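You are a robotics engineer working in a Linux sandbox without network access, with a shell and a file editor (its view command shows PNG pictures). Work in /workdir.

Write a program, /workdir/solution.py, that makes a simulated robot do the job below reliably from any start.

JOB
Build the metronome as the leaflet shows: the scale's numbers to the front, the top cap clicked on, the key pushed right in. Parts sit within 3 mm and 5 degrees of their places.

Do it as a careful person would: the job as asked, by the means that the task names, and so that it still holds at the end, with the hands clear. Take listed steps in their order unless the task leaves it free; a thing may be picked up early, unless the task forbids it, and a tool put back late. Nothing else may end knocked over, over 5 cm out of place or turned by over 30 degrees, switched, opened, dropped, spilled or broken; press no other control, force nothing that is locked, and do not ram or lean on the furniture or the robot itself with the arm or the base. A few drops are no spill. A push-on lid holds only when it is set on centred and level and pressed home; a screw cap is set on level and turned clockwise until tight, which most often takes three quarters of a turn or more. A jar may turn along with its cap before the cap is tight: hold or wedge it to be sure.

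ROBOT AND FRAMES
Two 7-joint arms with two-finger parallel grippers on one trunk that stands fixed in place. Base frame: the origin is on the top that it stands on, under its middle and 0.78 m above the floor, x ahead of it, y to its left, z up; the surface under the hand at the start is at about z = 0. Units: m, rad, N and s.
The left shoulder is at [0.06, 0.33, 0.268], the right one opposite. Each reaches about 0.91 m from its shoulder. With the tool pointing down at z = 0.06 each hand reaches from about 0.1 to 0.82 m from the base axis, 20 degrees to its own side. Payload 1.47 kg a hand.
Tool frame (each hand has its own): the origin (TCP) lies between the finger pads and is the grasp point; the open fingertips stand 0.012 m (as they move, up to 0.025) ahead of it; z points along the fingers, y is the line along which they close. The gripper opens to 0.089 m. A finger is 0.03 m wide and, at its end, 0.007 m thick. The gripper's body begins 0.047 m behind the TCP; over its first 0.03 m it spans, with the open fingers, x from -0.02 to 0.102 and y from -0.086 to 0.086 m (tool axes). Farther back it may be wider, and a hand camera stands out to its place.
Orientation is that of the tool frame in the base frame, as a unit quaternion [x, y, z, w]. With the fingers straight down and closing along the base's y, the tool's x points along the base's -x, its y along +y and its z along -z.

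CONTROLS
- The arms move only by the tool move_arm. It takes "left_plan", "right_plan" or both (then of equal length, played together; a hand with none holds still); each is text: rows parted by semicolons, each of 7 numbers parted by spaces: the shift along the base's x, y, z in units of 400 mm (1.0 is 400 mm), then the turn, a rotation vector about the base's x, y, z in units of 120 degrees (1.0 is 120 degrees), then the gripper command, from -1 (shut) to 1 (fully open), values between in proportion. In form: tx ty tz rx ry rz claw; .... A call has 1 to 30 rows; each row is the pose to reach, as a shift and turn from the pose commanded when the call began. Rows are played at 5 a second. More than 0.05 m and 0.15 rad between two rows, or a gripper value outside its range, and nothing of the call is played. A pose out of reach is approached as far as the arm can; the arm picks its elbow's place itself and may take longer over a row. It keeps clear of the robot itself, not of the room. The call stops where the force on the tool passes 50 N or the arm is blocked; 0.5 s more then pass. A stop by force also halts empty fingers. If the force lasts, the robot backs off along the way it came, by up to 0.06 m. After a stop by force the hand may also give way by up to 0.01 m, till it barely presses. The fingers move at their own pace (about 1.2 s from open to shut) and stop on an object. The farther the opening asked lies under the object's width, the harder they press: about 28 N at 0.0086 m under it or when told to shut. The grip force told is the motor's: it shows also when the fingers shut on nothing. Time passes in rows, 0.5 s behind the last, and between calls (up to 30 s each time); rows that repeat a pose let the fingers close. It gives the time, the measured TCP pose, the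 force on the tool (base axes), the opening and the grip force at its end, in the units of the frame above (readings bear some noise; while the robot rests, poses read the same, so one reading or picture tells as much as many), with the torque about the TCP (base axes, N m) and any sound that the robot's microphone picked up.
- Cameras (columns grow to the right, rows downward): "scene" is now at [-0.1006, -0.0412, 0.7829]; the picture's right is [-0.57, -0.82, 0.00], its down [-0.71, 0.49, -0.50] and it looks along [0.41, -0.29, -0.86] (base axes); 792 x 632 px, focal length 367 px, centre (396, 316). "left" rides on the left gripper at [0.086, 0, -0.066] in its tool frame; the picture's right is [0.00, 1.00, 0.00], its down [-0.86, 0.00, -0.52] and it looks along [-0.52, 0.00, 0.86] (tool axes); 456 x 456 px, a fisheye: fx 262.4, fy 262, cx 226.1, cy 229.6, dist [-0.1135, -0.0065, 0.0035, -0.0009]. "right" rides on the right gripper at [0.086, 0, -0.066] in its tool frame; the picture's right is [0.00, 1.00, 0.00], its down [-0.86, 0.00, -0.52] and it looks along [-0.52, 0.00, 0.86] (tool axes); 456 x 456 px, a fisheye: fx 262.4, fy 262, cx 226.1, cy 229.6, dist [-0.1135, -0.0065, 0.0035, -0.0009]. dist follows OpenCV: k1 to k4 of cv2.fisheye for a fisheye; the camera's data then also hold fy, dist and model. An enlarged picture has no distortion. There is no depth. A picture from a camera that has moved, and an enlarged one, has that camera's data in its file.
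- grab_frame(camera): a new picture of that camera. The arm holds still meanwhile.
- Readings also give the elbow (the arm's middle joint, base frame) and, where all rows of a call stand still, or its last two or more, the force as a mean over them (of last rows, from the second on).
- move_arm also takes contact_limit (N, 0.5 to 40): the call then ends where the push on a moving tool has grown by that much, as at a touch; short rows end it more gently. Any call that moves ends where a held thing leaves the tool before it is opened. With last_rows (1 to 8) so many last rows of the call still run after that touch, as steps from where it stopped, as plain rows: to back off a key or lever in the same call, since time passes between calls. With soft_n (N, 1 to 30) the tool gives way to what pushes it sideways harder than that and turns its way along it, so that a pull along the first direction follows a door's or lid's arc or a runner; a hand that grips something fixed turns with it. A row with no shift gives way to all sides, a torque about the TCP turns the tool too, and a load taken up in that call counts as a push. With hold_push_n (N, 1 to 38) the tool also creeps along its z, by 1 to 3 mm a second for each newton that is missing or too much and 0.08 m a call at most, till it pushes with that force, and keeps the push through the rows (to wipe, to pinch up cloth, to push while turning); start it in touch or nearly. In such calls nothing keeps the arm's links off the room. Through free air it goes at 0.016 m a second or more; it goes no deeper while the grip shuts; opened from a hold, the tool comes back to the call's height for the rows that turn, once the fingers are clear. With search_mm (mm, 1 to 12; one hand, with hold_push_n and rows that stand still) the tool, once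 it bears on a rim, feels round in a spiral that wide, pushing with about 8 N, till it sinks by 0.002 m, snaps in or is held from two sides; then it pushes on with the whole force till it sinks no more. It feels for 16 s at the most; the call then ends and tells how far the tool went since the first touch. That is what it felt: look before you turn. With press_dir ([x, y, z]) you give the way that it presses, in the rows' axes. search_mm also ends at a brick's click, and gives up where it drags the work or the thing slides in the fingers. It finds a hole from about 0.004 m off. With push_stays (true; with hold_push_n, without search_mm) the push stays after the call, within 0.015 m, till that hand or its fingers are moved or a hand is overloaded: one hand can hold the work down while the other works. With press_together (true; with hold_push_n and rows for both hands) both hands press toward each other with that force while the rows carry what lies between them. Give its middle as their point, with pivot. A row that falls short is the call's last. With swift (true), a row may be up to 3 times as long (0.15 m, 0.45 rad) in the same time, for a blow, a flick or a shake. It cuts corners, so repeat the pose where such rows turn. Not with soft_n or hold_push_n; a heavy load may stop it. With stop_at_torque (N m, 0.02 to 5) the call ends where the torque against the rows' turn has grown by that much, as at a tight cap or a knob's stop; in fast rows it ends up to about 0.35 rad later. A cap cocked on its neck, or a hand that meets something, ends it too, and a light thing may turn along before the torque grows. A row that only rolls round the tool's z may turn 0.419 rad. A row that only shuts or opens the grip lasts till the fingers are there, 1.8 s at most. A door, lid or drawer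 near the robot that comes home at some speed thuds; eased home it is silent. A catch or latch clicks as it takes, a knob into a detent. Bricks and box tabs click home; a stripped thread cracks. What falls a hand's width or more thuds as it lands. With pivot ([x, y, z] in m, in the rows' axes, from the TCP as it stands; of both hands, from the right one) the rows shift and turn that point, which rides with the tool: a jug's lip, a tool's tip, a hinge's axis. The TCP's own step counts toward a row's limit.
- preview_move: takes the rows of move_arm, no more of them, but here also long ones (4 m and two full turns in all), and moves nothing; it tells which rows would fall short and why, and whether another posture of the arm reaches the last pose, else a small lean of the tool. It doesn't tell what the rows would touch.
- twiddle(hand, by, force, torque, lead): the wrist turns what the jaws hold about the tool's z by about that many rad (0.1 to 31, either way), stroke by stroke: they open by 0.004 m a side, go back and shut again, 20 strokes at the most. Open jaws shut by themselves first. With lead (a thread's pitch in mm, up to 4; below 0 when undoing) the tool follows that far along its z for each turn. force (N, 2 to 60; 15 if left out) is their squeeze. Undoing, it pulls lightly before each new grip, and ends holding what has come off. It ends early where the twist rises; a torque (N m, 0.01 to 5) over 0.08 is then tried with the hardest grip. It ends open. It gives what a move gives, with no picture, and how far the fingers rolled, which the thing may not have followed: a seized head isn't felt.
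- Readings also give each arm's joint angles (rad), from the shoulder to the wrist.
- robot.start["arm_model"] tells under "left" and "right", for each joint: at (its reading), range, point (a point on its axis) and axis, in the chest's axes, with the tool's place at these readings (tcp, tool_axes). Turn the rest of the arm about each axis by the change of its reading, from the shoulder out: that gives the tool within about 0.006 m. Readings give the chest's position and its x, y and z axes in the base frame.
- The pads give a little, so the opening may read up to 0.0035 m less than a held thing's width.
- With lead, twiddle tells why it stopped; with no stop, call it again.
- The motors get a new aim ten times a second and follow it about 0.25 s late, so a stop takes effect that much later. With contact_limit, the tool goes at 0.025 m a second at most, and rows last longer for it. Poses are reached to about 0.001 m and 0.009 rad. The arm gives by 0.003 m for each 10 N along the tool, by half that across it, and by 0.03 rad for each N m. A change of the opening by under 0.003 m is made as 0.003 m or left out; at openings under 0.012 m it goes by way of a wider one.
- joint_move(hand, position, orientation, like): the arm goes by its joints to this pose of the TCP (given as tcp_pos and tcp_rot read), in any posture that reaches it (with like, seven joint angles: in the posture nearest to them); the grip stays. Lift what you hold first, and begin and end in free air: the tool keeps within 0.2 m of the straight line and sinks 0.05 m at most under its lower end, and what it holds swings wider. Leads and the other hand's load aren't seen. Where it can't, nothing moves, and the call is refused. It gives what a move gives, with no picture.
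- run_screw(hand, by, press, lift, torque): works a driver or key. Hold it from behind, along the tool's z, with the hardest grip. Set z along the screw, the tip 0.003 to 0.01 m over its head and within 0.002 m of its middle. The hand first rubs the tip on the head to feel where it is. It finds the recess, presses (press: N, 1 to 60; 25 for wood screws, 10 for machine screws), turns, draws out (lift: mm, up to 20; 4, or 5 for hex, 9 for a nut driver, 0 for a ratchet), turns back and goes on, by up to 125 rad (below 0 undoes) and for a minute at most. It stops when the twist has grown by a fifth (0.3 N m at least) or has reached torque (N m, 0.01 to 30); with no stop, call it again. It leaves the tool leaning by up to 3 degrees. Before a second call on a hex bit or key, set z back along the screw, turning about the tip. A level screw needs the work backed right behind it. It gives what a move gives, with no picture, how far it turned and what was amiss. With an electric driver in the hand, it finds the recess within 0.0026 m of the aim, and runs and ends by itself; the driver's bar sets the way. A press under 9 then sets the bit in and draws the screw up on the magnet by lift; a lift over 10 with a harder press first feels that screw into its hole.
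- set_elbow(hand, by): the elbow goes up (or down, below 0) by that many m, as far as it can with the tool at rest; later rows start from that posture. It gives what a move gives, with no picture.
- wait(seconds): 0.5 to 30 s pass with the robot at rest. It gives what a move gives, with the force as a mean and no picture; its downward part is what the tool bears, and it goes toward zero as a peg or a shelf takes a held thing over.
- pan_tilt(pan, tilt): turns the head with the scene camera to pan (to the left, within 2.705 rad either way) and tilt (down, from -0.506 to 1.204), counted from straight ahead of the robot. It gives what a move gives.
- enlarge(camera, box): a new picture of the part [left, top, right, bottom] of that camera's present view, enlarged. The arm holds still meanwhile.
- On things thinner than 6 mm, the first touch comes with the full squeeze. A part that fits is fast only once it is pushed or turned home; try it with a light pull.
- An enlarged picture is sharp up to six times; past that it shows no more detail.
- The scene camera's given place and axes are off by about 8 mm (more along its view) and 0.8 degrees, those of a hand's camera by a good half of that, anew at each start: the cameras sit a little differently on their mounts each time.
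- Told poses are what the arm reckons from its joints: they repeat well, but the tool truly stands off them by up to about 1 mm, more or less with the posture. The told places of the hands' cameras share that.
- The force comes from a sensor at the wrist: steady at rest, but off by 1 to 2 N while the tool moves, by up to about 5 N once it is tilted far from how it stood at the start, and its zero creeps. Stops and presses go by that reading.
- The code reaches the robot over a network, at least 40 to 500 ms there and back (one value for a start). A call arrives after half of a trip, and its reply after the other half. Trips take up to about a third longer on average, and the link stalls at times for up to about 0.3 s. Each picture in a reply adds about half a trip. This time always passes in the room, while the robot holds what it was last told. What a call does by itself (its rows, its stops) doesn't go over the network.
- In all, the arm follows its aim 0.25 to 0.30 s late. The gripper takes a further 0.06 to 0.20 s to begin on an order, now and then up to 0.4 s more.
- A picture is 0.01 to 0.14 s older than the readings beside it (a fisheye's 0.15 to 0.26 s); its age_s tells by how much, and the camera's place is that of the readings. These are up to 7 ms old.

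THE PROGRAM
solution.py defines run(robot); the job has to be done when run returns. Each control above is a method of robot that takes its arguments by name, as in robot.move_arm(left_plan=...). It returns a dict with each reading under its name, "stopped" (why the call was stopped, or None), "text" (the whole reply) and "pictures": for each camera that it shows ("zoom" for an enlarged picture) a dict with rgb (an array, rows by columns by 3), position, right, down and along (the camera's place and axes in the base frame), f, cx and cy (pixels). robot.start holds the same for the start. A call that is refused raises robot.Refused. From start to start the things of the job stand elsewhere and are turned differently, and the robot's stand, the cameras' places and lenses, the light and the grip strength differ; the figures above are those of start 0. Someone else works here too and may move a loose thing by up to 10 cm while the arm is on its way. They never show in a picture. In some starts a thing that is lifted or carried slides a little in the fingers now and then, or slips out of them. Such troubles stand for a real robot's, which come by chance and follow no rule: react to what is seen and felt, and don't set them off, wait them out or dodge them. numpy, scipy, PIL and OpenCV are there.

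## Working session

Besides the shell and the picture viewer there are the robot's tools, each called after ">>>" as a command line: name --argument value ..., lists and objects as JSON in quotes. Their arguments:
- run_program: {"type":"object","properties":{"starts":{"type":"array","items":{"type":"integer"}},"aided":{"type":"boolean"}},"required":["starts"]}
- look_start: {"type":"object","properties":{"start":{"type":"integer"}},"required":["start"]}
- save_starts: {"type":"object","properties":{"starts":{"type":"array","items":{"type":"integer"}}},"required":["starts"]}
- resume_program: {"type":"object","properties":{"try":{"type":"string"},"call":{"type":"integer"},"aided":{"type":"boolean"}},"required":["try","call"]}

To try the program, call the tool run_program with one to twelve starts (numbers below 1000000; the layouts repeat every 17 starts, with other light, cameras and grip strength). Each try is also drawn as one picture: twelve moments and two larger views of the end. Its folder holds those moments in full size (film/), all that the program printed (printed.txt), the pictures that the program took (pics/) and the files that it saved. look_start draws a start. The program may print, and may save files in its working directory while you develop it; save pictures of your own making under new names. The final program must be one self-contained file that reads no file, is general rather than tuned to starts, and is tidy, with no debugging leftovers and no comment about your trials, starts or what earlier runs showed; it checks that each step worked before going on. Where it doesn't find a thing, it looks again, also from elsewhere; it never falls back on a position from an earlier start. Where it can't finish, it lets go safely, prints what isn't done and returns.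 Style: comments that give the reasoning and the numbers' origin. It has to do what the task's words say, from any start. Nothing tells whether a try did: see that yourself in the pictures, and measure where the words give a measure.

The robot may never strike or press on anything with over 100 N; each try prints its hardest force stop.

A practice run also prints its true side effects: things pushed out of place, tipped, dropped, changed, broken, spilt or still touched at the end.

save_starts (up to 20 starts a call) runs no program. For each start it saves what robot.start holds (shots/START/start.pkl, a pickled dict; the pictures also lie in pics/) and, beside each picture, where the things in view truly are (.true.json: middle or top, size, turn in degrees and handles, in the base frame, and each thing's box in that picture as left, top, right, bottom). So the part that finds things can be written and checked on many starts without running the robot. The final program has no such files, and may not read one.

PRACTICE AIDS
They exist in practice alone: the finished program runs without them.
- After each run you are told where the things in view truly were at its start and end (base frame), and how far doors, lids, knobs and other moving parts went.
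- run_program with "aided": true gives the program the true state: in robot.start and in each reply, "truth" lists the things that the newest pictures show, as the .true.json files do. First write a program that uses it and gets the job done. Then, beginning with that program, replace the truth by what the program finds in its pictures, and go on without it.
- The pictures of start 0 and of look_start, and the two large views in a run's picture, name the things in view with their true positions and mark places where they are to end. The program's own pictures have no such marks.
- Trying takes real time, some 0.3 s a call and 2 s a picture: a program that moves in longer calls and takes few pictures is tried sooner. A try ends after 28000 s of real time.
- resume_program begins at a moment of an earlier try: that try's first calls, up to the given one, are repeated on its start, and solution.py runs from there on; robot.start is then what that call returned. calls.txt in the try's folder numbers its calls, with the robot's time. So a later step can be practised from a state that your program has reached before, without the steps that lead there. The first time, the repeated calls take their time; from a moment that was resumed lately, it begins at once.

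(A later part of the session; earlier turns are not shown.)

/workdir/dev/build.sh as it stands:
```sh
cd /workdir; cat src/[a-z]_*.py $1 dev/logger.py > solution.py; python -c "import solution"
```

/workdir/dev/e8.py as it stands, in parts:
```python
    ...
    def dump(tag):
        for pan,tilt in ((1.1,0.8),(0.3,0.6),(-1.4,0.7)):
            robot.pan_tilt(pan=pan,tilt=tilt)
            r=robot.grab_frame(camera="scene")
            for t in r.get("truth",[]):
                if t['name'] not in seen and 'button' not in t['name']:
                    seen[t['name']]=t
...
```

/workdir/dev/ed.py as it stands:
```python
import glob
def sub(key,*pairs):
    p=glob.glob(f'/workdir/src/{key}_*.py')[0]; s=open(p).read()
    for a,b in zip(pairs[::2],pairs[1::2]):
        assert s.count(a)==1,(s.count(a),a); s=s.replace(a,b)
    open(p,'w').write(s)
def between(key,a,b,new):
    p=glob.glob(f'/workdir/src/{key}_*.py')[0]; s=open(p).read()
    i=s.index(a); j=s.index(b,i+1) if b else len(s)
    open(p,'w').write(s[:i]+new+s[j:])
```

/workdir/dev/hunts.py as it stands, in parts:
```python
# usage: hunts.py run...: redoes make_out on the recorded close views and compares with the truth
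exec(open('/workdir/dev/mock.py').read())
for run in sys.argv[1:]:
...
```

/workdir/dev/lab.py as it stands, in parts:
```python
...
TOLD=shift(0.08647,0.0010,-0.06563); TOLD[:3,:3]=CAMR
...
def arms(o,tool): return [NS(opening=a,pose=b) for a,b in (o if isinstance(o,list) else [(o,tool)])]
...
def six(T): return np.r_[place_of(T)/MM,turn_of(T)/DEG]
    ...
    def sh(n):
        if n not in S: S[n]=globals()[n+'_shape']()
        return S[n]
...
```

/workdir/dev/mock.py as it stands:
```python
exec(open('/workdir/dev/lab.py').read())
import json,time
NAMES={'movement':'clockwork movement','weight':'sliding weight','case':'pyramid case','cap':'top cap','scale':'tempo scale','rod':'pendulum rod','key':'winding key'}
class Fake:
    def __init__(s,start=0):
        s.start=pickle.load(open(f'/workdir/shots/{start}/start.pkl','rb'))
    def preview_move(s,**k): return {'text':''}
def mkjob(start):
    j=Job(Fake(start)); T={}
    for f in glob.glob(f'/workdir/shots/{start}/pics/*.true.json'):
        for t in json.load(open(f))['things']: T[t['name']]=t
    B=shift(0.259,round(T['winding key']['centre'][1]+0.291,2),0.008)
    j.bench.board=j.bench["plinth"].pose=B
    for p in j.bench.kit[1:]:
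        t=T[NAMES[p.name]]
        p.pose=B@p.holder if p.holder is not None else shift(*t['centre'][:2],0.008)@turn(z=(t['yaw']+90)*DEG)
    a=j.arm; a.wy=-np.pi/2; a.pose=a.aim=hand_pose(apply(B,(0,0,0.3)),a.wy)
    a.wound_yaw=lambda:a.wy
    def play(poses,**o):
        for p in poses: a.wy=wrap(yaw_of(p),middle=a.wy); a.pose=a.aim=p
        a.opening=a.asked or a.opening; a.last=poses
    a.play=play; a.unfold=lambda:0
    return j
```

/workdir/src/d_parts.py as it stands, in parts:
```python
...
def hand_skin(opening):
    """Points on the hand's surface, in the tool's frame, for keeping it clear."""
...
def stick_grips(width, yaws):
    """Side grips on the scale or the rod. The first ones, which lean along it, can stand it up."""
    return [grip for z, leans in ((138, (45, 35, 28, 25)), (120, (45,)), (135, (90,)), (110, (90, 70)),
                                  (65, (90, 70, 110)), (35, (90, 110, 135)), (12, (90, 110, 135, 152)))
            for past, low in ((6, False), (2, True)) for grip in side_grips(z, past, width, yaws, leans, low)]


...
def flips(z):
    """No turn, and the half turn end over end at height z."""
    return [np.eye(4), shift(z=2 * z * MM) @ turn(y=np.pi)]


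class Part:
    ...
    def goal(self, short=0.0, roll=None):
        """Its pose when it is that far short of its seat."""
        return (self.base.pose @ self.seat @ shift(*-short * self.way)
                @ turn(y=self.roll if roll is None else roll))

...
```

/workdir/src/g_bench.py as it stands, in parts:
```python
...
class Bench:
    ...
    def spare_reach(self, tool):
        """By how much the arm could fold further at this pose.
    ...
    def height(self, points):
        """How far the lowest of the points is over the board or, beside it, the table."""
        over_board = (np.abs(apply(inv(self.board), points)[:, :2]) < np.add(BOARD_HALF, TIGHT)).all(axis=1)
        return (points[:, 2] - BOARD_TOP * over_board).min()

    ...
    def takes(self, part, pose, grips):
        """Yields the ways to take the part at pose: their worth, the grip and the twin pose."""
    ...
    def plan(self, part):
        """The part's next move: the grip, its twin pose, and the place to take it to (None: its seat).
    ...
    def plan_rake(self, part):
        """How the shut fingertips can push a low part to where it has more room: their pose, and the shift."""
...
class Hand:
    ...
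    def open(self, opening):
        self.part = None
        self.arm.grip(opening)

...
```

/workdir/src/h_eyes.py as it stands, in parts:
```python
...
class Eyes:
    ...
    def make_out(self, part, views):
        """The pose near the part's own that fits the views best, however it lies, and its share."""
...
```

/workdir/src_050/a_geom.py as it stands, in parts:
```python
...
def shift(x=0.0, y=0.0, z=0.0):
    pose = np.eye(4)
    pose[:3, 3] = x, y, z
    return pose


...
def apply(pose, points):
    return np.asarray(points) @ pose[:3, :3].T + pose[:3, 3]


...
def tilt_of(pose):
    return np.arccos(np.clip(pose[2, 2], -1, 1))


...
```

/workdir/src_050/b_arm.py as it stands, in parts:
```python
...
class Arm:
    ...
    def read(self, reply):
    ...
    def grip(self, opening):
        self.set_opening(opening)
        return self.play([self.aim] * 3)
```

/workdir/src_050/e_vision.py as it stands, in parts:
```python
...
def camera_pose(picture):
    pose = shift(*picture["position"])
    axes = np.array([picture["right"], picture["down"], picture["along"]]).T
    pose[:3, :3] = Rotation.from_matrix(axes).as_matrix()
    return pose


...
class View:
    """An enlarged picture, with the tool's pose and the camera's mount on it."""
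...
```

>>> resume_program --try "051_start2013" --call 54

```text
start 2013: the program ran to its end; ended at 161 s after 1 calls; force stops 0; side effects: none; picture: runs/057_start2013/film.png
truly, at the start (base frame, m): clockwork movement middle [0.22, -0.185, 0.028], turned -82.0 degrees; tempo scale middle [0.309, -0.175, 0.083], turned -90.0 degrees; pendulum rod middle [0.302, -0.103, 0.086], turned -90.0 degrees; sliding weight middle [0.312, -0.214, 0.016], turned -173.0 degrees; pyramid case middle [0.216, -0.479, 0.1], turned 80.0 degrees; winding key middle [0.211, -0.601, 0.022], turned -90.0 degrees; top cap middle [0.296, -0.595, 0.022], turned -90.0 degrees; cell phone middle [0.589, 0.025, 0.545], turned -80.0 degrees; mug middle [0.588, -0.119, 0.588], turned -95.0 degrees; desk calculator middle [0.588, -0.275, 0.549], turned 11.0 degrees; silver bangle middle [0.28, -0.82, 0.006], turned 0.0 degrees; bench lamp middle [0.501, 0.01, 0.228], turned -90.0 degrees; ultrasonic cleaner start button middle [0.407, -0.72, 0.048], slid to -0.0 (shut 0.0, open 0.003); running medal middle [0.36, -0.83, 0.003], turned 0.0 degrees; leaflet middle [0.45, -0.31, 0.154], turned -90.0 degrees; denim patch middle [0.263, -0.996, 0.001], its own corners [[0.198, -1.065, 0.001], [0.326, -1.058, 0.005], [0.325, -0.931, 0.001], [0.197, -0.937, 0.001]], 100% lying open
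truly, at the end (base frame, m): clockwork movement middle [0.252, -0.135, 0.028], turned -81.0 degrees; tempo scale middle [0.309, -0.175, 0.083], turned -90.0 degrees; pendulum rod middle [0.302, -0.103, 0.086], turned -90.0 degrees; sliding weight middle [0.312, -0.214, 0.016], turned -173.0 degrees; pyramid case middle [0.216, -0.479, 0.1], turned 80.0 degrees; winding key middle [0.211, -0.601, 0.022], turned -90.0 degrees; top cap middle [0.296, -0.595, 0.022], turned -90.0 degrees; leaflet middle [0.45, -0.31, 0.154], turned -90.0 degrees; metronome plinth middle [0.259, -0.31, 0.023], turned -90.0 degrees; project board middle [0.259, -0.31, 0.019], turned -90.0 degrees; battery tester middle [0.587, 0.049, 0.563], turned 2.0 degrees; battery tester contact spring middle [0.568, 0.02, 0.574], slid to -0.0 (shut 0.0, open 0.002); cell phone middle [0.589, 0.025, 0.545], turned -80.0 degrees; desk calculator middle [0.588, -0.275, 0.549], turned 11.0 degrees; buttons jar middle [0.55, -0.56, 0.584], turned -143.0 degrees
truly, parts that move: ultrasonic cleaner start button slides from 0 (shut) to 3 (open) mm: -0 at the start, -0 to -0 on the way, -0 at the end; battery tester contact spring slides from 0 (shut) to 2 (open) mm: -0 at the start, -0 to -0 on the way, -0 at the end
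[0.24, -0.3244, 0.3625] [0.0149, -0.044, 0.336] [-1.33, -1.497, 0.48, 2.339, 0.45, 2.007, 0.583] None
```

View /tmp/m.png

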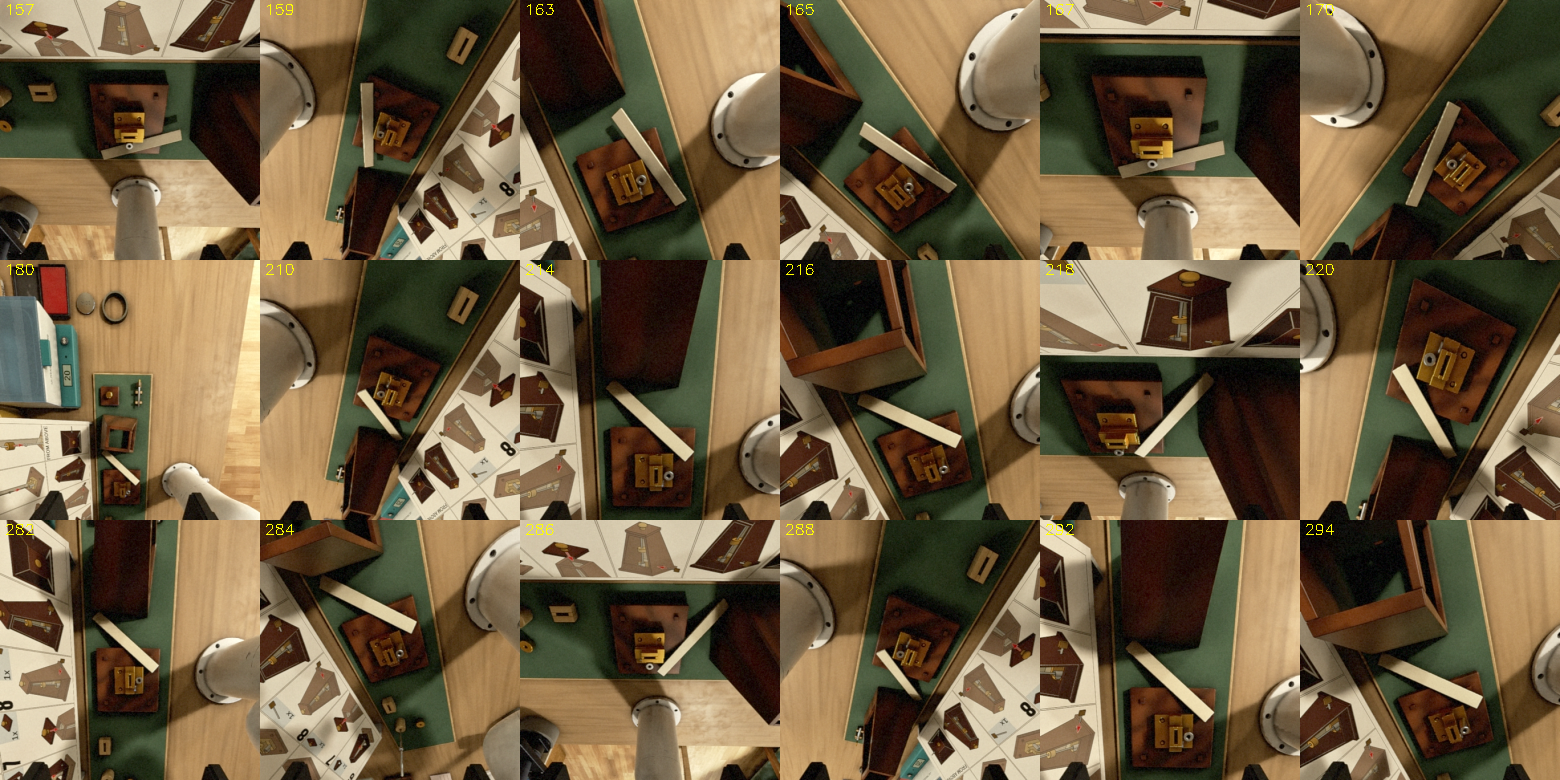

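```bash
cd /workdir && cat > solution.py <<'E'
def show(tag,s):
    print(tag,s["right_tcp_pos"], s["right_elbow"], s["right_joint angles"], s.get("stopped"), [l[:200] for l in s["text"].split("\n") if not l.startswith(("left","right_","chest","head","t:"))])
def run(robot):
    s=robot.start; show("start",s)
    show("elbow",robot.set_elbow(hand="right",by=0.2))
    try:
        show("joint",robot.joint_move(hand="right",position=s["right_tcp_pos"],orientation=s["right_tcp_rot"],like=[0,-0.6,0,2.3,0,1.4,1.5]))
    except robot.Refused as e: print("refused",e)
    for tag,row in (("right","0 -0.05 0 0 0 0 1"),("yaw","0 0 0 0 0 0.06 1")):
        show(tag,robot.move_arm(right_plan=row))
        show("elbow",robot.set_elbow(hand="right",by=0.2))
E
```

```text
(no output)
```

>>> resume_program --try "051_start2013" --call 54

```text
start 2013: the program ran to its end; ended at 167 s after 6 calls; force stops 0; side effects: none; picture: runs/058_start2013/film.png
truly, at the start (base frame, m): clockwork movement middle [0.22, -0.185, 0.028], turned -82.0 degrees; tempo scale middle [0.309, -0.175, 0.083], turned -90.0 degrees; pendulum rod middle [0.302, -0.103, 0.086], turned -90.0 degrees; sliding weight middle [0.312, -0.214, 0.016], turned -173.0 degrees; pyramid case middle [0.216, -0.479, 0.1], turned 80.0 degrees; winding key middle [0.211, -0.601, 0.022], turned -90.0 degrees; top cap middle [0.296, -0.595, 0.022], turned -90.0 degrees; cell phone middle [0.589, 0.025, 0.545], turned -80.0 degrees; mug middle [0.588, -0.119, 0.588], turned -95.0 degrees; desk calculator middle [0.588, -0.275, 0.549], turned 11.0 degrees; silver bangle middle [0.28, -0.82, 0.006], turned 0.0 degrees; bench lamp middle [0.501, 0.01, 0.228], turned -90.0 degrees; ultrasonic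 cleaner start button middle [0.407, -0.72, 0.048], slid to -0.0 (shut 0.0, open 0.003); running medal middle [0.36, -0.83, 0.003], turned 0.0 degrees; leaflet middle [0.45, -0.31, 0.154], turned -90.0 degrees; denim patch middle [0.263, -0.996, 0.001], its own corners [[0.198, -1.065, 0.001], [0.326, -1.058, 0.005], [0.325, -0.931, 0.001], [0.197, -0.937, 0.001]], 100% lying open
truly, at the end (base frame, m): clockwork movement middle [0.252, -0.135, 0.028], turned -81.0 degrees; tempo scale middle [0.309, -0.175, 0.083], turned -90.0 degrees; pendulum rod middle [0.302, -0.103, 0.086], turned -90.0 degrees; sliding weight middle [0.312, -0.214, 0.016], turned -173.0 degrees; pyramid case middle [0.216, -0.479, 0.1], turned 80.0 degrees; winding key middle [0.211, -0.601, 0.022], turned -90.0 degrees; top cap middle [0.296, -0.595, 0.022], turned -90.0 degrees; leaflet middle [0.45, -0.31, 0.154], turned -90.0 degrees; metronome plinth middle [0.259, -0.31, 0.023], turned -90.0 degrees; project board middle [0.259, -0.31, 0.019], turned -90.0 degrees; battery tester middle [0.587, 0.049, 0.563], turned 2.0 degrees; battery tester contact spring middle [0.568, 0.02, 0.574], slid to -0.0 (shut 0.0, open 0.002); cell phone middle [0.589, 0.025, 0.545], turned -80.0 degrees; desk calculator middle [0.588, -0.275, 0.549], turned 11.0 degrees; buttons jar middle [0.55, -0.56, 0.584], turned -143.0 degrees
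truly, parts that move: ultrasonic cleaner start button slides from 0 (shut) to 3 (open) mm: -0 at the start, -0 to -0 on the way, -0 at the end; battery tester contact spring slides from 0 (shut) to 2 (open) mm: -0 at the start, -0 to -0 on the way, -0 at the end
start [0.24, -0.3243, 0.3625] [0.0149, -0.044, 0.336] [-1.33, -1.497, 0.48, 2.339, 0.45, 2.007, 0.583] None ["right hand out of reach, approached as far as the arm can: row 1 (row 1: the arm would meet the robot's body; short by 0.023 m and 0.017 rad)", "right joints allow a turn about the tool's z of: [0.0, 0.0]"]
elbow [0.24, -0.3244, 0.3625] [0.0149, -0.044, 0.336] [-1.33, -1.497, 0.48, 2.339, 0.45, 2.007, 0.583] None ['right hand out of reach, approached as far as the arm can: row 1']
joint [0.2405, -0.3244, 0.3627] [-0.1498, -0.363, 0.476] [0.175, -0.974, 0.086, 2.386, -0.161, 1.777, 1.765] None []
right [0.2394, -0.3445, 0.3619] [-0.155, -0.3629, 0.471] [0.162, -0.997, 0.04, 2.4, -0.197, 1.773, 1.717] None ["right joints allow a turn about the tool's z of: [2.094, -6.283]"]
elbow [0.2395, -0.3443, 0.3622] [-0.155, -0.3629, 0.471] [0.162, -0.995, 0.042, 2.4, -0.197, 1.773, 1.719] None ['right hand out of reach, approached as far as the arm can: row 1']
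yaw [0.2408, -0.3443, 0.3622] [-0.1571, -0.3739, 0.467] [0.208, -1.018, 0.023, 2.412, -0.216, 1.763, 1.621] None ["right joints allow a turn about the tool's z of: [2.269, -6.283]"]
elbow [0.2407, -0.3442, 0.3623] [-0.1571, -0.3739, 0.467] [0.208, -1.018, 0.023, 2.41, -0.216, 1.763, 1.621] None ['right hand out of reach, approached as far as the arm can: row 1']
```

>>> resume_program --try "051_start2013" --call 52

```text
start 2013: the program ran to its end; ended at 160 s after 6 calls; force stops 0; side effects: none; picture: runs/059_start2013/film.png
truly, at the start (base frame, m): clockwork movement middle [0.22, -0.185, 0.028], turned -82.0 degrees; tempo scale middle [0.309, -0.175, 0.083], turned -90.0 degrees; pendulum rod middle [0.302, -0.103, 0.086], turned -90.0 degrees; sliding weight middle [0.312, -0.214, 0.016], turned -173.0 degrees; pyramid case middle [0.216, -0.479, 0.1], turned 80.0 degrees; winding key middle [0.211, -0.601, 0.022], turned -90.0 degrees; top cap middle [0.296, -0.595, 0.022], turned -90.0 degrees; cell phone middle [0.589, 0.025, 0.545], turned -80.0 degrees; mug middle [0.588, -0.119, 0.588], turned -95.0 degrees; desk calculator middle [0.588, -0.275, 0.549], turned 11.0 degrees; silver bangle middle [0.28, -0.82, 0.006], turned 0.0 degrees; bench lamp middle [0.501, 0.01, 0.228], turned -90.0 degrees; ultrasonic cleaner start button middle [0.407, -0.72, 0.048], slid to -0.0 (shut 0.0, open 0.003); running medal middle [0.36, -0.83, 0.003], turned 0.0 degrees; leaflet middle [0.45, -0.31, 0.154], turned -90.0 degrees; denim patch middle [0.263, -0.996, 0.001], its own corners [[0.198, -1.065, 0.001], [0.326, -1.058, 0.005], [0.325, -0.931, 0.001], [0.197, -0.937, 0.001]], 100% lying open
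truly, at the end (base frame, m): clockwork movement middle [0.252, -0.135, 0.028], turned -81.0 degrees; tempo scale middle [0.309, -0.175, 0.083], turned -90.0 degrees; pendulum rod middle [0.302, -0.103, 0.086], turned -90.0 degrees; sliding weight middle [0.312, -0.214, 0.016], turned -173.0 degrees; pyramid case middle [0.216, -0.479, 0.1], turned 80.0 degrees; winding key middle [0.211, -0.601, 0.022], turned -90.0 degrees; top cap middle [0.296, -0.595, 0.022], turned -90.0 degrees; buttons jar middle [0.55, -0.56, 0.584], turned -143.0 degrees; leaflet middle [0.45, -0.31, 0.154], turned -90.0 degrees; battery tester middle [0.587, 0.049, 0.563], turned 2.0 degrees; battery tester contact spring middle [0.568, 0.02, 0.574], slid to -0.0 (shut 0.0, open 0.002); cell phone middle [0.589, 0.025, 0.545], turned -80.0 degrees; buttons jar cap middle [0.55, -0.56, 0.623], turned -143.0 degrees; metronome plinth middle [0.259, -0.31, 0.023], turned -90.0 degrees; fuses jar middle [0.56, -0.68, 0.569], turned -71.0 degrees; ultrasonic cleaner lid middle [0.497, -0.66, 0.124], turned to -0.0 degrees (shut 0.0, open 100.0)
truly, parts that move: ultrasonic cleaner start button slides from 0 (shut) to 3 (open) mm: -0 at the start, -0 to -0 on the way, -0 at the end; battery tester contact spring slides from 0 (shut) to 2 (open) mm: -0 at the start, -0 to -0 on the way, -0 at the end; bench lamp switch slides from 0 (shut) to 2 (open) mm: -0 at the start, -0 to -0 on the way, -0 at the end; ultrasonic cleaner lid turns from 0 (shut) to 100 (open) degrees: -0 at the start, -0 to -0 on the way, -0 at the end
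start [0.2414, -0.445, 0.3959] [0.0442, -0.068, 0.408] [-1.426, -1.241, 0.438, 2.327, 0.307, 1.705, 0.447] None ['0.97 times; it has an f, cx and cy of its own']
elbow [0.2409, -0.4453, 0.3957] [-0.12, -0.2098, 0.4729] [-0.552, -0.986, 0.154, 2.339, -0.152, 1.642, 1.091] None ['right hand out of reach, approached as far as the arm can: row 1']
joint [0.2414, -0.4451, 0.3957] [-0.1479, -0.3008, 0.4788] [-0.145, -0.96, -0.023, 2.323, -0.33, 1.719, 1.351] None []
right [0.2415, -0.4648, 0.3956] [-0.145, -0.3019, 0.4819] [-0.154, -0.946, -0.068, 2.318, -0.363, 1.696, 1.314] None ["right joints allow a turn about the tool's z of: [3.84, -5.585]"]
elbow [0.2413, -0.4647, 0.3955] [-0.145, -0.3019, 0.4819] [-0.154, -0.948, -0.066, 2.32, -0.363, 1.696, 1.314] None ['right hand out of reach, approached as far as the arm can: row 1']
yaw [0.241, -0.4647, 0.3954] [-0.1539, -0.3108, 0.4742] [-0.112, -0.984, -0.091, 2.337, -0.377, 1.684, 1.213] None ["right joints allow a turn about the tool's z of: [3.84, -5.411]"]
elbow [0.2411, -0.4646, 0.3955] [-0.1539, -0.3108, 0.4742] [-0.113, -0.983, -0.091, 2.337, -0.377, 1.684, 1.215] None ['right hand out of reach, approached as far as the arm can: row 1']
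```

```bash
cd /workdir && cat > solution.py <<'E'
import numpy as np
def show(tag,s):
    print(tag,s["t"],s["right_tcp_pos"], s["right_elbow"], s["right_joint angles"], s.get("stopped"))
def run(robot):
    s=robot.start; show("start",s)
    try:
        show("joint",robot.joint_move(hand="right",position=s["right_tcp_pos"],orientation=s["right_tcp_rot"],like=(np.array(s["right_joint angles"])*(0.85,0.85,1,1,1,1,1)).tolist()))
    except robot.Refused as e: print("refused",e)
    show("elbow",robot.set_elbow(hand="right",by=0.2))
E
```

```text
(no output)
```

>>> resume_program --try "051_start2013" --call 54

```text
start 2013: the program ran to its end; ended at 161 s after 2 calls; force stops 0; side effects: none; picture: runs/060_start2013/film.png
truly, at the start (base frame, m): clockwork movement middle [0.22, -0.185, 0.028], turned -82.0 degrees; tempo scale middle [0.309, -0.175, 0.083], turned -90.0 degrees; pendulum rod middle [0.302, -0.103, 0.086], turned -90.0 degrees; sliding weight middle [0.312, -0.214, 0.016], turned -173.0 degrees; pyramid case middle [0.216, -0.479, 0.1], turned 80.0 degrees; winding key middle [0.211, -0.601, 0.022], turned -90.0 degrees; top cap middle [0.296, -0.595, 0.022], turned -90.0 degrees; cell phone middle [0.589, 0.025, 0.545], turned -80.0 degrees; mug middle [0.588, -0.119, 0.588], turned -95.0 degrees; desk calculator middle [0.588, -0.275, 0.549], turned 11.0 degrees; silver bangle middle [0.28, -0.82, 0.006], turned 0.0 degrees; bench lamp middle [0.501, 0.01, 0.228], turned -90.0 degrees; ultrasonic cleaner start button middle [0.407, -0.72, 0.048], slid to -0.0 (shut 0.0, open 0.003); running medal middle [0.36, -0.83, 0.003], turned 0.0 degrees; leaflet middle [0.45, -0.31, 0.154], turned -90.0 degrees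; denim patch middle [0.263, -0.996, 0.001], its own corners [[0.198, -1.065, 0.001], [0.326, -1.058, 0.005], [0.325, -0.931, 0.001], [0.197, -0.937, 0.001]], 100% lying open
truly, at the end (base frame, m): clockwork movement middle [0.252, -0.135, 0.028], turned -81.0 degrees; tempo scale middle [0.309, -0.175, 0.083], turned -90.0 degrees; pendulum rod middle [0.302, -0.103, 0.086], turned -90.0 degrees; sliding weight middle [0.312, -0.214, 0.016], turned -173.0 degrees; pyramid case middle [0.216, -0.479, 0.1], turned 80.0 degrees; winding key middle [0.211, -0.601, 0.022], turned -90.0 degrees; top cap middle [0.296, -0.595, 0.022], turned -90.0 degrees; leaflet middle [0.45, -0.31, 0.154], turned -90.0 degrees; metronome plinth middle [0.259, -0.31, 0.023], turned -90.0 degrees; project board middle [0.259, -0.31, 0.019], turned -90.0 degrees; battery tester middle [0.587, 0.049, 0.563], turned 2.0 degrees; battery tester contact spring middle [0.568, 0.02, 0.574], slid to -0.0 (shut 0.0, open 0.002); cell phone middle [0.589, 0.025, 0.545], turned -80.0 degrees; desk calculator middle [0.588, -0.275, 0.549], turned 11.0 degrees; buttons jar middle [0.55, -0.56, 0.584], turned -143.0 degrees
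truly, parts that move: ultrasonic cleaner start button slides from 0 (shut) to 3 (open) mm: -0 at the start, -0 to -0 on the way, -0 at the end; battery tester contact spring slides from 0 (shut) to 2 (open) mm: -0 at the start, -0 to -0 on the way, -0 at the end
start 160.3 [0.24, -0.3243, 0.3625] [0.0149, -0.044, 0.336] [-1.33, -1.497, 0.48, 2.339, 0.45, 2.007, 0.583] None
refused it found no way there; nothing moved
elbow 161.3 [0.24, -0.3244, 0.3625] [0.0149, -0.044, 0.336] [-1.33, -1.497, 0.48, 2.339, 0.45, 2.007, 0.583] None
```

```bash
cd /workdir && cat > solution.py <<'E'
def show(tag,s):
    print(tag,s["t"],s["right_tcp_pos"], s["right_elbow"], s["right_joint angles"], s.get("stopped"), [l[:200] for l in s["text"].split("\n") if not l.startswith(("left","right_","chest","head","t:"))])
def run(robot):
    show("right",robot.move_arm(right_plan="0 -0.02 0 0 0 0 1"))
    show("elbow",robot.set_elbow(hand="right",by=0.2))
    show("yaw",robot.move_arm(right_plan="0 0 0 0 0 0.06 1"))
    show("elbow",robot.set_elbow(hand="right",by=0.2))
E
```

```text
(no output)
```

>>> resume_program --try "051_start2013" --call 54

```text
start 2013: the program ran to its end; ended at 164 s after 4 calls; force stops 0; side effects: none; picture: runs/061_start2013/film.png
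truly, at the start (base frame, m): clockwork movement middle [0.22, -0.185, 0.028], turned -82.0 degrees; tempo scale middle [0.309, -0.175, 0.083], turned -90.0 degrees; pendulum rod middle [0.302, -0.103, 0.086], turned -90.0 degrees; sliding weight middle [0.312, -0.214, 0.016], turned -173.0 degrees; pyramid case middle [0.216, -0.479, 0.1], turned 80.0 degrees; winding key middle [0.211, -0.601, 0.022], turned -90.0 degrees; top cap middle [0.296, -0.595, 0.022], turned -90.0 degrees; cell phone middle [0.589, 0.025, 0.545], turned -80.0 degrees; mug middle [0.588, -0.119, 0.588], turned -95.0 degrees; desk calculator middle [0.588, -0.275, 0.549], turned 11.0 degrees; silver bangle middle [0.28, -0.82, 0.006], turned 0.0 degrees; bench lamp middle [0.501, 0.01, 0.228], turned -90.0 degrees; ultrasonic cleaner start button middle [0.407, -0.72, 0.048], slid to -0.0 (shut 0.0, open 0.003); running medal middle [0.36, -0.83, 0.003], turned 0.0 degrees; leaflet middle [0.45, -0.31, 0.154], turned -90.0 degrees; denim patch middle [0.263, -0.996, 0.001], its own corners [[0.198, -1.065, 0.001], [0.326, -1.058, 0.005], [0.325, -0.931, 0.001], [0.197, -0.937, 0.001]], 100% lying open
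truly, at the end (base frame, m): clockwork movement middle [0.252, -0.135, 0.028], turned -81.0 degrees; tempo scale middle [0.309, -0.175, 0.083], turned -90.0 degrees; pendulum rod middle [0.302, -0.103, 0.086], turned -90.0 degrees; sliding weight middle [0.312, -0.214, 0.016], turned -173.0 degrees; pyramid case middle [0.216, -0.479, 0.1], turned 80.0 degrees; winding key middle [0.211, -0.601, 0.022], turned -90.0 degrees; top cap middle [0.296, -0.595, 0.022], turned -90.0 degrees; leaflet middle [0.45, -0.31, 0.154], turned -90.0 degrees; metronome plinth middle [0.259, -0.31, 0.023], turned -90.0 degrees; project board middle [0.259, -0.31, 0.019], turned -90.0 degrees; battery tester middle [0.587, 0.049, 0.563], turned 2.0 degrees; battery tester contact spring middle [0.568, 0.02, 0.574], slid to -0.0 (shut 0.0, open 0.002); cell phone middle [0.589, 0.025, 0.545], turned -80.0 degrees; desk calculator middle [0.588, -0.275, 0.549], turned 11.0 degrees; buttons jar middle [0.55, -0.56, 0.584], turned -143.0 degrees
truly, parts that move: ultrasonic cleaner start button slides from 0 (shut) to 3 (open) mm: -0 at the start, -0 to -0 on the way, -0 at the end; battery tester contact spring slides from 0 (shut) to 2 (open) mm: -0 at the start, -0 to -0 on the way, -0 at the end
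right 161.1 [0.2401, -0.3332, 0.3619] [0.016, -0.045, 0.341] [-1.335, -1.48, 0.478, 2.347, 0.442, 1.984, 0.572] None ["right joints allow a turn about the tool's z of: [0.0, -0.175]"]
elbow 162.1 [0.2402, -0.3329, 0.3619] [0.0022, -0.0493, 0.3479] [-1.283, -1.456, 0.483, 2.353, 0.426, 1.962, 0.618] None ['right hand out of reach, approached as far as the arm can: row 1']
yaw 163.0 [0.2401, -0.3329, 0.3619] [0.003, -0.0479, 0.344] [-1.286, -1.468, 0.475, 2.36, 0.433, 1.96, 0.55] None ["right hand out of reach, approached as far as the arm can: row 1 (row 1: the arm would meet the robot's body; short by 0.0 m and 0.07 rad)", "right joints allow a turn about the tool's z of: [0.175, 0.0]"]
elbow 163.9 [0.2402, -0.3329, 0.3619] [0.003, -0.0479, 0.344] [-1.286, -1.468, 0.475, 2.36, 0.433, 1.96, 0.55] None ['right hand out of reach, approached as far as the arm can: row 1']
```

```bash
cd /workdir && cat > solution.py <<'E'
def show(tag,s):
    print(tag,s["t"],s["right_tcp_pos"], s["right_elbow"], s["right_joint angles"], s.get("stopped"))
def run(robot):
    show("start",robot.start)
    show("elbow",robot.set_elbow(hand="right",by=0.2))
E
sed -n 170,215p runs/051_start2010/calls.txt | tr '\n' ';'
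```

```text
170 463.1 s enlarge;171 468.0 s move_arm;172 468.4 s enlarge;173 473.2 s move_arm;174 473.6 s enlarge;175 488.1 s move_arm;176 490.6 s move_arm;177 491.1 s enlarge;178 494.1 s move_arm;179 494.5 s enlarge;180 499.8 s move_arm;181 500.2 s enlarge;182 505.5 s move_arm;183 506.1 s enlarge;184 517.2 s move_arm;185 519.3 s move_arm;186 525.5 s move_arm;187 527.8 s move_arm;188 528.2 s enlarge;189 534.0 s move_arm;190 535.2 s move_arm;191 536.8 s move_arm;192 538.9 s move_arm;193 541.7 s move_arm;194 542.1 s enlarge;195 547.1 s move_arm;196 548.4 s move_arm;197 549.9 s move_arm;198 552.3 s move_arm;199 555.0 s move_arm;200 555.4 s enlarge;201 560.9 s move_arm;202 562.0 s move_arm;203 563.6 s move_arm;204 565.7 s move_arm;205 568.5 s move_arm;206 569.0 s enlarge;207 574.7 s move_arm;208 576.0 s move_arm;209 577.5 s move_arm;210 579.8 s move_arm;211 582.5 s move_arm;212 582.9 s enlarge;213 588.5 s move_arm;214 589.5 s move_arm;215 591.1 s move_arm;
```

>>> resume_program --try "051_start2013" --call 70

```text
start 2013: the program ran to its end; ended at 193 s after 1 calls; force stops 0; side effects: none; picture: runs/062_start2013/film.png
truly, at the start (base frame, m): clockwork movement middle [0.22, -0.185, 0.028], turned -82.0 degrees; tempo scale middle [0.309, -0.175, 0.083], turned -90.0 degrees; pendulum rod middle [0.302, -0.103, 0.086], turned -90.0 degrees; sliding weight middle [0.312, -0.214, 0.016], turned -173.0 degrees; pyramid case middle [0.216, -0.479, 0.1], turned 80.0 degrees; winding key middle [0.211, -0.601, 0.022], turned -90.0 degrees; top cap middle [0.296, -0.595, 0.022], turned -90.0 degrees; cell phone middle [0.589, 0.025, 0.545], turned -80.0 degrees; mug middle [0.588, -0.119, 0.588], turned -95.0 degrees; desk calculator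 middle [0.588, -0.275, 0.549], turned 11.0 degrees; silver bangle middle [0.28, -0.82, 0.006], turned 0.0 degrees; bench lamp middle [0.501, 0.01, 0.228], turned -90.0 degrees; ultrasonic cleaner start button middle [0.407, -0.72, 0.048], slid to -0.0 (shut 0.0, open 0.003); running medal middle [0.36, -0.83, 0.003], turned 0.0 degrees; leaflet middle [0.45, -0.31, 0.154], turned -90.0 degrees; denim patch middle [0.263, -0.996, 0.001], its own corners [[0.198, -1.065, 0.001], [0.326, -1.058, 0.005], [0.325, -0.931, 0.001], [0.197, -0.937, 0.001]], 100% lying open
truly, at the end (base frame, m): clockwork movement middle [0.252, -0.135, 0.028], turned -81.0 degrees; tempo scale middle [0.309, -0.175, 0.083], turned -90.0 degrees; pendulum rod middle [0.302, -0.103, 0.086], turned -90.0 degrees; sliding weight middle [0.312, -0.214, 0.016], turned -173.0 degrees; pyramid case middle [0.216, -0.479, 0.1], turned 80.0 degrees; winding key middle [0.211, -0.601, 0.022], turned -90.0 degrees; top cap middle [0.296, -0.595, 0.022], turned -90.0 degrees; leaflet middle [0.45, -0.31, 0.154], turned -90.0 degrees; buttons jar middle [0.55, -0.56, 0.584], turned -143.0 degrees; battery tester middle [0.587, 0.049, 0.563], turned 2.0 degrees; battery tester contact spring middle [0.568, 0.02, 0.574], slid to -0.0 (shut 0.0, open 0.002); cell phone middle [0.589, 0.025, 0.545], turned -80.0 degrees; metronome plinth middle [0.259, -0.31, 0.023], turned -90.0 degrees; buttons jar cap middle [0.55, -0.56, 0.623], turned -143.0 degrees; project board middle [0.259, -0.31, 0.019], turned -90.0 degrees; desk calculator middle [0.588, -0.275, 0.549], turned 11.0 degrees
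truly, parts that move: ultrasonic cleaner start button slides from 0 (shut) to 3 (open) mm: -0 at the start, -0 to -0 on the way, -0 at the end; battery tester contact spring slides from 0 (shut) to 2 (open) mm: -0 at the start, -0 to -0 on the way, -0 at the end
start 191.4 [0.2412, -0.4452, 0.3964] [0.0472, -0.067, 0.407] [-1.436, -1.246, 0.436, 2.325, 0.312, 1.707, 0.438] None
elbow 193.2 [0.2412, -0.4452, 0.3963] [-0.1191, -0.208, 0.472] [-0.562, -0.99, 0.159, 2.339, -0.145, 1.641, 1.086] None
```

```bash
cd /workdir && sed -n 60,150p src/d_parts.py; cat > /tmp/fs.py <<'E'
exec(open('/workdir/dev/mock.py').read())
F=pickle.load(open('/workdir/runs/052_start2010/fits.pkl','rb'))
mount=[f for f in F if f['shape']=='scale'][0]['views'][0][2]
def pic(n):
    p=json.load(open(f'/workdir/runs/051_start2010/pics/{n:03d}_zoom.json')); p['rgb']=cv2.imread(f'/workdir/runs/051_start2010/pics/{n:03d}_zoom.png')[:,:,::-1].copy(); return p
def view(n):
    t=camera_pose(pic(n))@inv(TOLD); return View(pic(n),t,mount,arms(0.089,t))
j=mkjob(4); b=j.bench; m=b['movement']; m.pose=m.goal(); m.fitted=True; s=b['scale']
out=[]
for pics,c in (((163,165,167,170),(0.222,-0.34,0.03)),((214,216,218,220),(0.265,-0.38,0.024))):
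    s.pose=shift(*c)@s.rests[0]
    s.pose,share=j.eyes.make_out(s,[view(n) for n in pics]); out.append(s.pose)
    print(apply(s.pose,[(0,0,0),(0,0,0.15)])/MM,s.pose[:3,:3],share)
    for flip in flips(75):
        s.pose=out[-1]@flip
        T=list(b.takes(s,s.pose,s.grips)); print('takes',[(round(w,1),s.grips.index(g)) for w,g,_ in T])
        t=time.time(); p=b.plan(s); print('plan',p and (s.grips.index(p[0]),p[2] is not None and six(inv(b.board)@p[2])),time.time()-t)
        try: r=b.plan_rake(s); print('rake',six(r[0]),r[1]/MM)
        except Trouble as e: print(e)
pickle.dump(out,open('/tmp/fs.pkl','wb'))
E
python /tmp/fs.py
```

```text
    shape = Shape().block((-1.8, 1.8), (-36, -19), (-11.8, 11.8), with_foot=True)
    return shape.barrel((0, -19, 0), (0, 34, 0), 2.5).line((-1, 36, 0), (1, 36, 0))


def slot_shape():
    """The scale's holder."""
    return Shape().block((-11.3, 11.3), (-16, 16), (0, 20)).loop(rectangle((-2.5, 2.5), (-9.7, 9.7), 20))


def socket_shape():
    """The rod's holder."""
    return Shape().barrel((0, 0, 0), (0, 0, 30), 11).ring((0, 0, 30), 10.9).ring((0, 0, 29.9), 3)


def fittings_shape():
    """What is fixed on the board besides the plinth: the parts' holders."""
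    shape = Shape().screen((36, 58), (118.6, 150.6), (0, 20))
    shape.barrel((41, 204, 0), (41, 204, 31), 11)
    for x in (-54.3, -41.7):
        for y in (-295.5, -267.5):
            shape.screen((x - 3, x + 3), (y - 3, y + 3), (0, 15))
    return shape


def surroundings_shape():
    """Where the hand may not go, in the board's frame."""
    # The leaflet leans back from just behind the board.
    shape = Shape().solid(rectangle((90, 300), (-215, 215), -8) + rectangle((90, 300), (-215, 215), 48)
                          + rectangle((280, 300), (-215, 215), 305))
    # Other gear stands behind the board, closest at its right end, and under a shelf.
    shape.screen((125, 500), (-700, -215), (-8, 125)).screen((200, 500), (215, 700), (-8, 125))
    shape.screen((235, 500), (-700, 700), (-8, 800))
    # The left hand watches from high off the board's left end.
    shape.screen((-130, 80), (470, 800), (400, 800))
    # A lamp's shade hangs over the board's left end.
    return shape.barrel((131, 320, 295), (131, 320, 460), 78)


def hand_shape(opening):
    """What the gripper hides of a picture, in the tool's frame."""
    shape = Shape().screen((-30, 30), (-70, 70), (-100, -43))
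    half, tip = opening / 2 / MM, finger_reach(opening) / MM
    for side in (-1, 1):
        inner = side * (half - 0.8)
        shape.screen((-16, 16), (inner, side * (half + 8)), (tip - 20, tip + 1))
        shape.screen((-16, 16), (inner, side * (half + 14)), (tip - 45, tip - 6))
        shape.screen((-16, 16), (inner, side * (half + 40)), (-50, tip - 36))
    return shape


@lru_cache(maxsize=64)
def hand_skin(opening):
    """Points on the hand's surface, in the tool's frame, for keeping it clear."""
    half, tip = opening / 2 / MM, finger_reach(opening) / MM
    boxes = [((-26, 26), (-60, 60), (-80, -47), 7),         # body
             ((-37, 37), (-63, 63), (-150, -80), 8),
             ((-58, -33), (-18, 18), (-125, -75), 8),       # cable socket
             ((70, 103), (-17, 17), (-86, -48), 7),         # camera
             ((37, 80), (-6, 6), (-120, -75), 8)]           # its bracket
    for side in (-1, 1):
        boxes += [((-15, 15), (side * half, side * (half + 7)), (tip - 10, tip), 4),
                  ((-15, 15), (side * half, side * (half + 12)), (tip - 36, tip - 10), 5),
                  ((-16, 16), (side * half, side * (half + 24)), (tip - 55, tip - 36), 7),
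                  ((-16, 16), (side * half, side * (half + 43)), (-77, tip - 55), 7)]
    points = [[(42 * np.cos(angle), 42 * np.sin(angle), z)  # wrist
               for angle in np.arange(0, 360, 20) * DEG for z in range(-290, -150, 15)]]
    for *spans, spacing in boxes:
        axes = [np.linspace(a, b, int(np.ceil(abs(b - a) / spacing)) + 1) for a, b in spans]
        grid = np.stack(np.meshgrid(*axes), axis=-1).reshape(-1, 3)
        points.append(grid[(grid[:, :, None] == np.array(spans)).any(axis=(1, 2))])
    return np.vstack(points) * MM


class Grip:
    """A way to hold a part: the tool's pose in its frame, and the width there.

    The fingertips reach to the point tips, with their middle aside of it by
    slide along the tool's x. They open by spare more than the width, and enough
    for a thin part to lean. A makeshift grip only takes the part to a better
    place; a low one goes down to what it lies on; a roll turns the grip about the
    part's y. Lengths in mm, angles in degrees.
    """

    def __init__(self, tips, width, yaw, lean, slide, spare=8, makeshift=False, low=False, roll=0):
        self.width, self.kind = width * MM, (tips, lean, slide)
        self.opening = max(width + spare, 22) * MM
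        self.makeshift, self.low, self.roll, self.rank = makeshift, low, roll * DEG, 0
        self.pose = (turn(y=self.roll) @ hand_pose(np.array(tips) * MM, yaw * DEG, lean * DEG)
                     @ shift(x=slide * MM, z=-finger_reach(self.width)))


[[ 243.16 -402.83   25.9 ]
 [ 199.61 -259.29   25.9 ]] [[ 0.   -0.96 -0.29]
 [ 0.   -0.29  0.96]
 [-1.   -0.   -0.  ]] 0.7198919404485404
takes []
plan None 0.14467835426330566
the hand can't get at the scale
takes []
plan None 0.14571714401245117
rake [ 199.2  -248.95   53.33  175.73   -0.    -38.96] [ -0. -50.   0.]
[[ 320.39 -428.68   12.54]
 [ 209.04 -331.31   37.45]] [[-0.07 -0.67 -0.74]
 [ 0.17 -0.74  0.65]
 [-0.98 -0.08  0.17]] 0.7040711938216359
takes []
plan None 0.1543126106262207
the hand can't get at the scale
takes []
plan None 0.137892484664917
the hand can't get at the scale
```

```bash
cd /workdir && cat > /tmp/fs2.py <<'E'
exec(open('/workdir/dev/mock.py').read())
j=mkjob(4); b=j.bench; m=b['movement']; m.pose=m.goal(); m.fitted=True; s=b['scale']
def why(part,grip,pose):
    tool=pose@grip.pose; skin=apply(tool,hand_skin(grip.opening))+(0,0,4.5*MM*grip.low)
    g={n:sh.gap(apply(inv(p),skin),CLEAR)/MM for n,sh,p in [('sur',b.surroundings,b.board),('trunk',b.trunk,np.eye(4))]+[(q.name,q.shape,q.pose) for q in b.kit if q is not part]}
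    return 'lean %d reach %d h %.1f '%(180-tilt_of(tool)/DEG,min(b.spare_reach(shift(z=r)@tool) for r in (0,.05,.1))/MM,b.height(skin)/MM)+' '.join('%s %.1f'%x for x in g.items() if x[1]<3)
for P in pickle.load(open('/tmp/fs.pkl','rb')):
    for flip in flips(75):
        s.pose=P@flip; print()
        for g in s.grips:
            if g.width>0.01 and g.low and 180-tilt_of(s.pose@g.pose)/DEG<66 and b.spare_reach(s.pose@g.pose)>-0.01: print(s.grips.index(g),g.kind[0][2],g.kind[1],why(s,g,s.pose))
E
python /tmp/fs2.py
```

```text
20 138 -45 lean 45 reach 53 h 20.5 plinth -0.5
21 138 45 lean 45 reach 53 h 9.8 plinth -0.5
24 138 -35 lean 55 reach 89 h 20.5 plinth -0.5
25 138 35 lean 55 reach 89 h -9.8 plinth -0.5
28 138 -28 lean 62 reach 110 h 20.5 plinth -0.5
29 138 28 lean 62 reach 110 h -23.0 plinth -0.5
32 138 -25 lean 65 reach 119 h 20.5 trunk 2.6 plinth -0.5
33 138 25 lean 65 reach 119 h -28.5 trunk 2.6 plinth -0.5
40 120 -45 lean 45 reach 38 h 20.5 movement 1.2
41 120 45 lean 45 reach 38 h 9.8 movement 1.2
88 65 -110 lean 20 reach 2 h 20.5 movement -5.9 case -15.1
89 65 110 lean 20 reach 2 h 20.5 movement -5.9
108 35 -110 lean 20 reach 23 h 20.5 movement 2.6 case -38.5
109 35 110 lean 20 reach 23 h 20.5 movement 2.6 case -9.8
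112 35 -135 lean 45 reach 117 h 9.8 case -43.6
113 35 135 lean 45 reach 117 h 20.5 case -38.6
136 12 -110 lean 20 reach 41 h 20.5 case -41.0
137 12 110 lean 20 reach 41 h 20.5 case -25.8
140 12 -135 lean 45 reach 138 h 9.8 case -42.1
141 12 135 lean 45 reach 138 h 20.5 case -41.3
144 12 -152 lean 62 reach 199 h -23.0 case -44.3
145 12 152 lean 62 reach 199 h 20.5 case -42.6

19 138 -45 lean 45 reach 138 h 20.5 case -41.3
22 138 45 lean 45 reach 138 h 9.8 case -42.1
23 138 -35 lean 55 reach 176 h 20.5 case -41.7
26 138 35 lean 55 reach 176 h -9.8 case -42.9
27 138 -28 lean 62 reach 199 h 20.5 case -42.6
30 138 28 lean 62 reach 199 h -23.0 case -44.3
31 138 -25 lean 65 reach 209 h 20.5 case -43.6
34 138 25 lean 65 reach 209 h -28.5 case -42.7
39 120 -45 lean 45 reach 121 h 20.5 case -39.4
42 120 45 lean 45 reach 121 h 9.8 case -44.9
63 110 -70 lean 20 reach 19 h 20.5 movement -0.4 case -5.8
66 110 70 lean 20 reach 19 h 20.5 movement -0.4 case -34.9
111 35 -135 lean 45 reach 34 h 9.8 movement -1.1
114 35 135 lean 45 reach 34 h 20.5 movement -1.1
139 12 -135 lean 45 reach 53 h 9.8 plinth -0.5
142 12 135 lean 45 reach 53 h 20.5 plinth -0.5
143 12 -152 lean 62 reach 110 h -23.0 plinth -0.5
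146 12 152 lean 62 reach 110 h 20.5 plinth -0.5

60 110 -90 lean 10 reach 6 h 21.4 movement -0.4 case -1.2
61 110 90 lean 10 reach 6 h 21.4 movement -0.4 case 0.2
80 65 -90 lean 10 reach 46 h 13.9 sur 2.5 case -26.2
81 65 90 lean 10 reach 46 h 13.9 case -26.2
88 65 -110 lean 29 reach 127 h 16.4 sur -17.3 case -29.5
89 65 110 lean 29 reach 127 h 16.4 case -29.5
104 35 -90 lean 10 reach 73 h 8.9 sur -18.3 case -31.0
105 35 90 lean 10 reach 73 h 8.9 case -31.0
108 35 -110 lean 29 reach 155 h 11.4 sur -39.3 case -32.4
109 35 110 lean 29 reach 155 h 11.4 sur 1.0 case -32.4
112 35 -135 lean 54 reach 266 h -9.8 sur -47.5 case -31.6
113 35 135 lean 54 reach 266 h 11.4 sur -47.5 case -31.6
132 12 -90 lean 10 reach 95 h 5.1 sur -34.3 case -31.6
133 12 90 lean 10 reach 95 h 5.1 sur -2.3 case -31.6
136 12 -110 lean 29 reach 177 h 7.6 sur -44.8 case -30.9
137 12 110 lean 29 reach 177 h 7.6 sur -15.0 case -30.9
140 12 -135 lean 54 reach 289 h -13.6 sur -59.8 case -19.4
141 12 135 lean 54 reach 289 h 7.5 sur -59.8 case -19.4

19 138 -45 lean 54 reach 289 h 7.5 sur -59.8 case -19.4
22 138 45 lean 54 reach 289 h -13.6 sur -59.8 case -19.4
23 138 -35 lean 64 reach 326 h 7.5 sur -63.9 case -16.7
26 138 35 lean 64 reach 326 h -32.3 sur -63.9 case -16.7
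39 120 -45 lean 54 reach 271 h 10.5 sur -51.0 case -30.9
42 120 45 lean 54 reach 271 h -10.6 sur -51.0 case -30.9
47 135 -90 lean 10 reach 92 h 5.6 sur -0.2 case -31.3
50 135 90 lean 10 reach 92 h 5.6 sur -32.3 case -31.3
59 110 -90 lean 10 reach 69 h 9.8 case -31.9
62 110 90 lean 10 reach 69 h 9.8 sur -14.9 case -31.9
63 110 -70 lean 29 reach 150 h 12.2 case -32.3
66 110 70 lean 29 reach 150 h 12.2 sur -35.5 case -32.3
79 65 -90 lean 10 reach 28 h 17.2 case -14.5
82 65 90 lean 10 reach 28 h 17.2 case -14.5
83 65 -70 lean 29 reach 108 h 19.7 case -29.0
86 65 70 lean 29 reach 108 h 19.7 sur -3.4 case -29.0
103 35 -90 lean 10 reach 2 h 22.2 movement -0.4
106 35 90 lean 10 reach 2 h 22.2 movement -0.4 case 1.7
```

```bash
cd /workdir && cat > /tmp/e.py <<'E'
exec(open('/workdir/dev/ed.py').read())
sub('d','''    return [grip for z, leans in ((138, (45, 35, 28, 25)), (120, (45,)), (135, (90,)), (110, (90, 70)),
                                  (65, (90, 70, 110)), (35, (90, 110, 135)), (12, (90, 110, 135, 152)))
''','''    return [grip for z, leans in ((138, (45, 35, 28, 25)), (129, (45, 28)), (120, (45,)), (135, (90,)),
                                  (110, (90, 70)), (65, (90, 70, 110)), (35, (90, 110, 135)), (22, (135,)),
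                                  (12, (90, 110, 135, 152)))
''')
E
python /tmp/e.py; python /tmp/fs.py | grep -v '^ *\['; sh dev/build.sh
```

```text
takes []
plan None 0.2010042667388916
the hand can't get at the scale
takes [(np.float64(-3.1), 135), (np.float64(-3.2), 138)]
plan None 30.04239583015442
rake [ 199.2  -248.95   53.33  175.73   -0.    -38.96] [ -0. -50.   0.]
takes []
plan None 0.12941861152648926
the hand can't get at the scale
takes []
plan None 0.13196587562561035
the hand can't get at the scale
```

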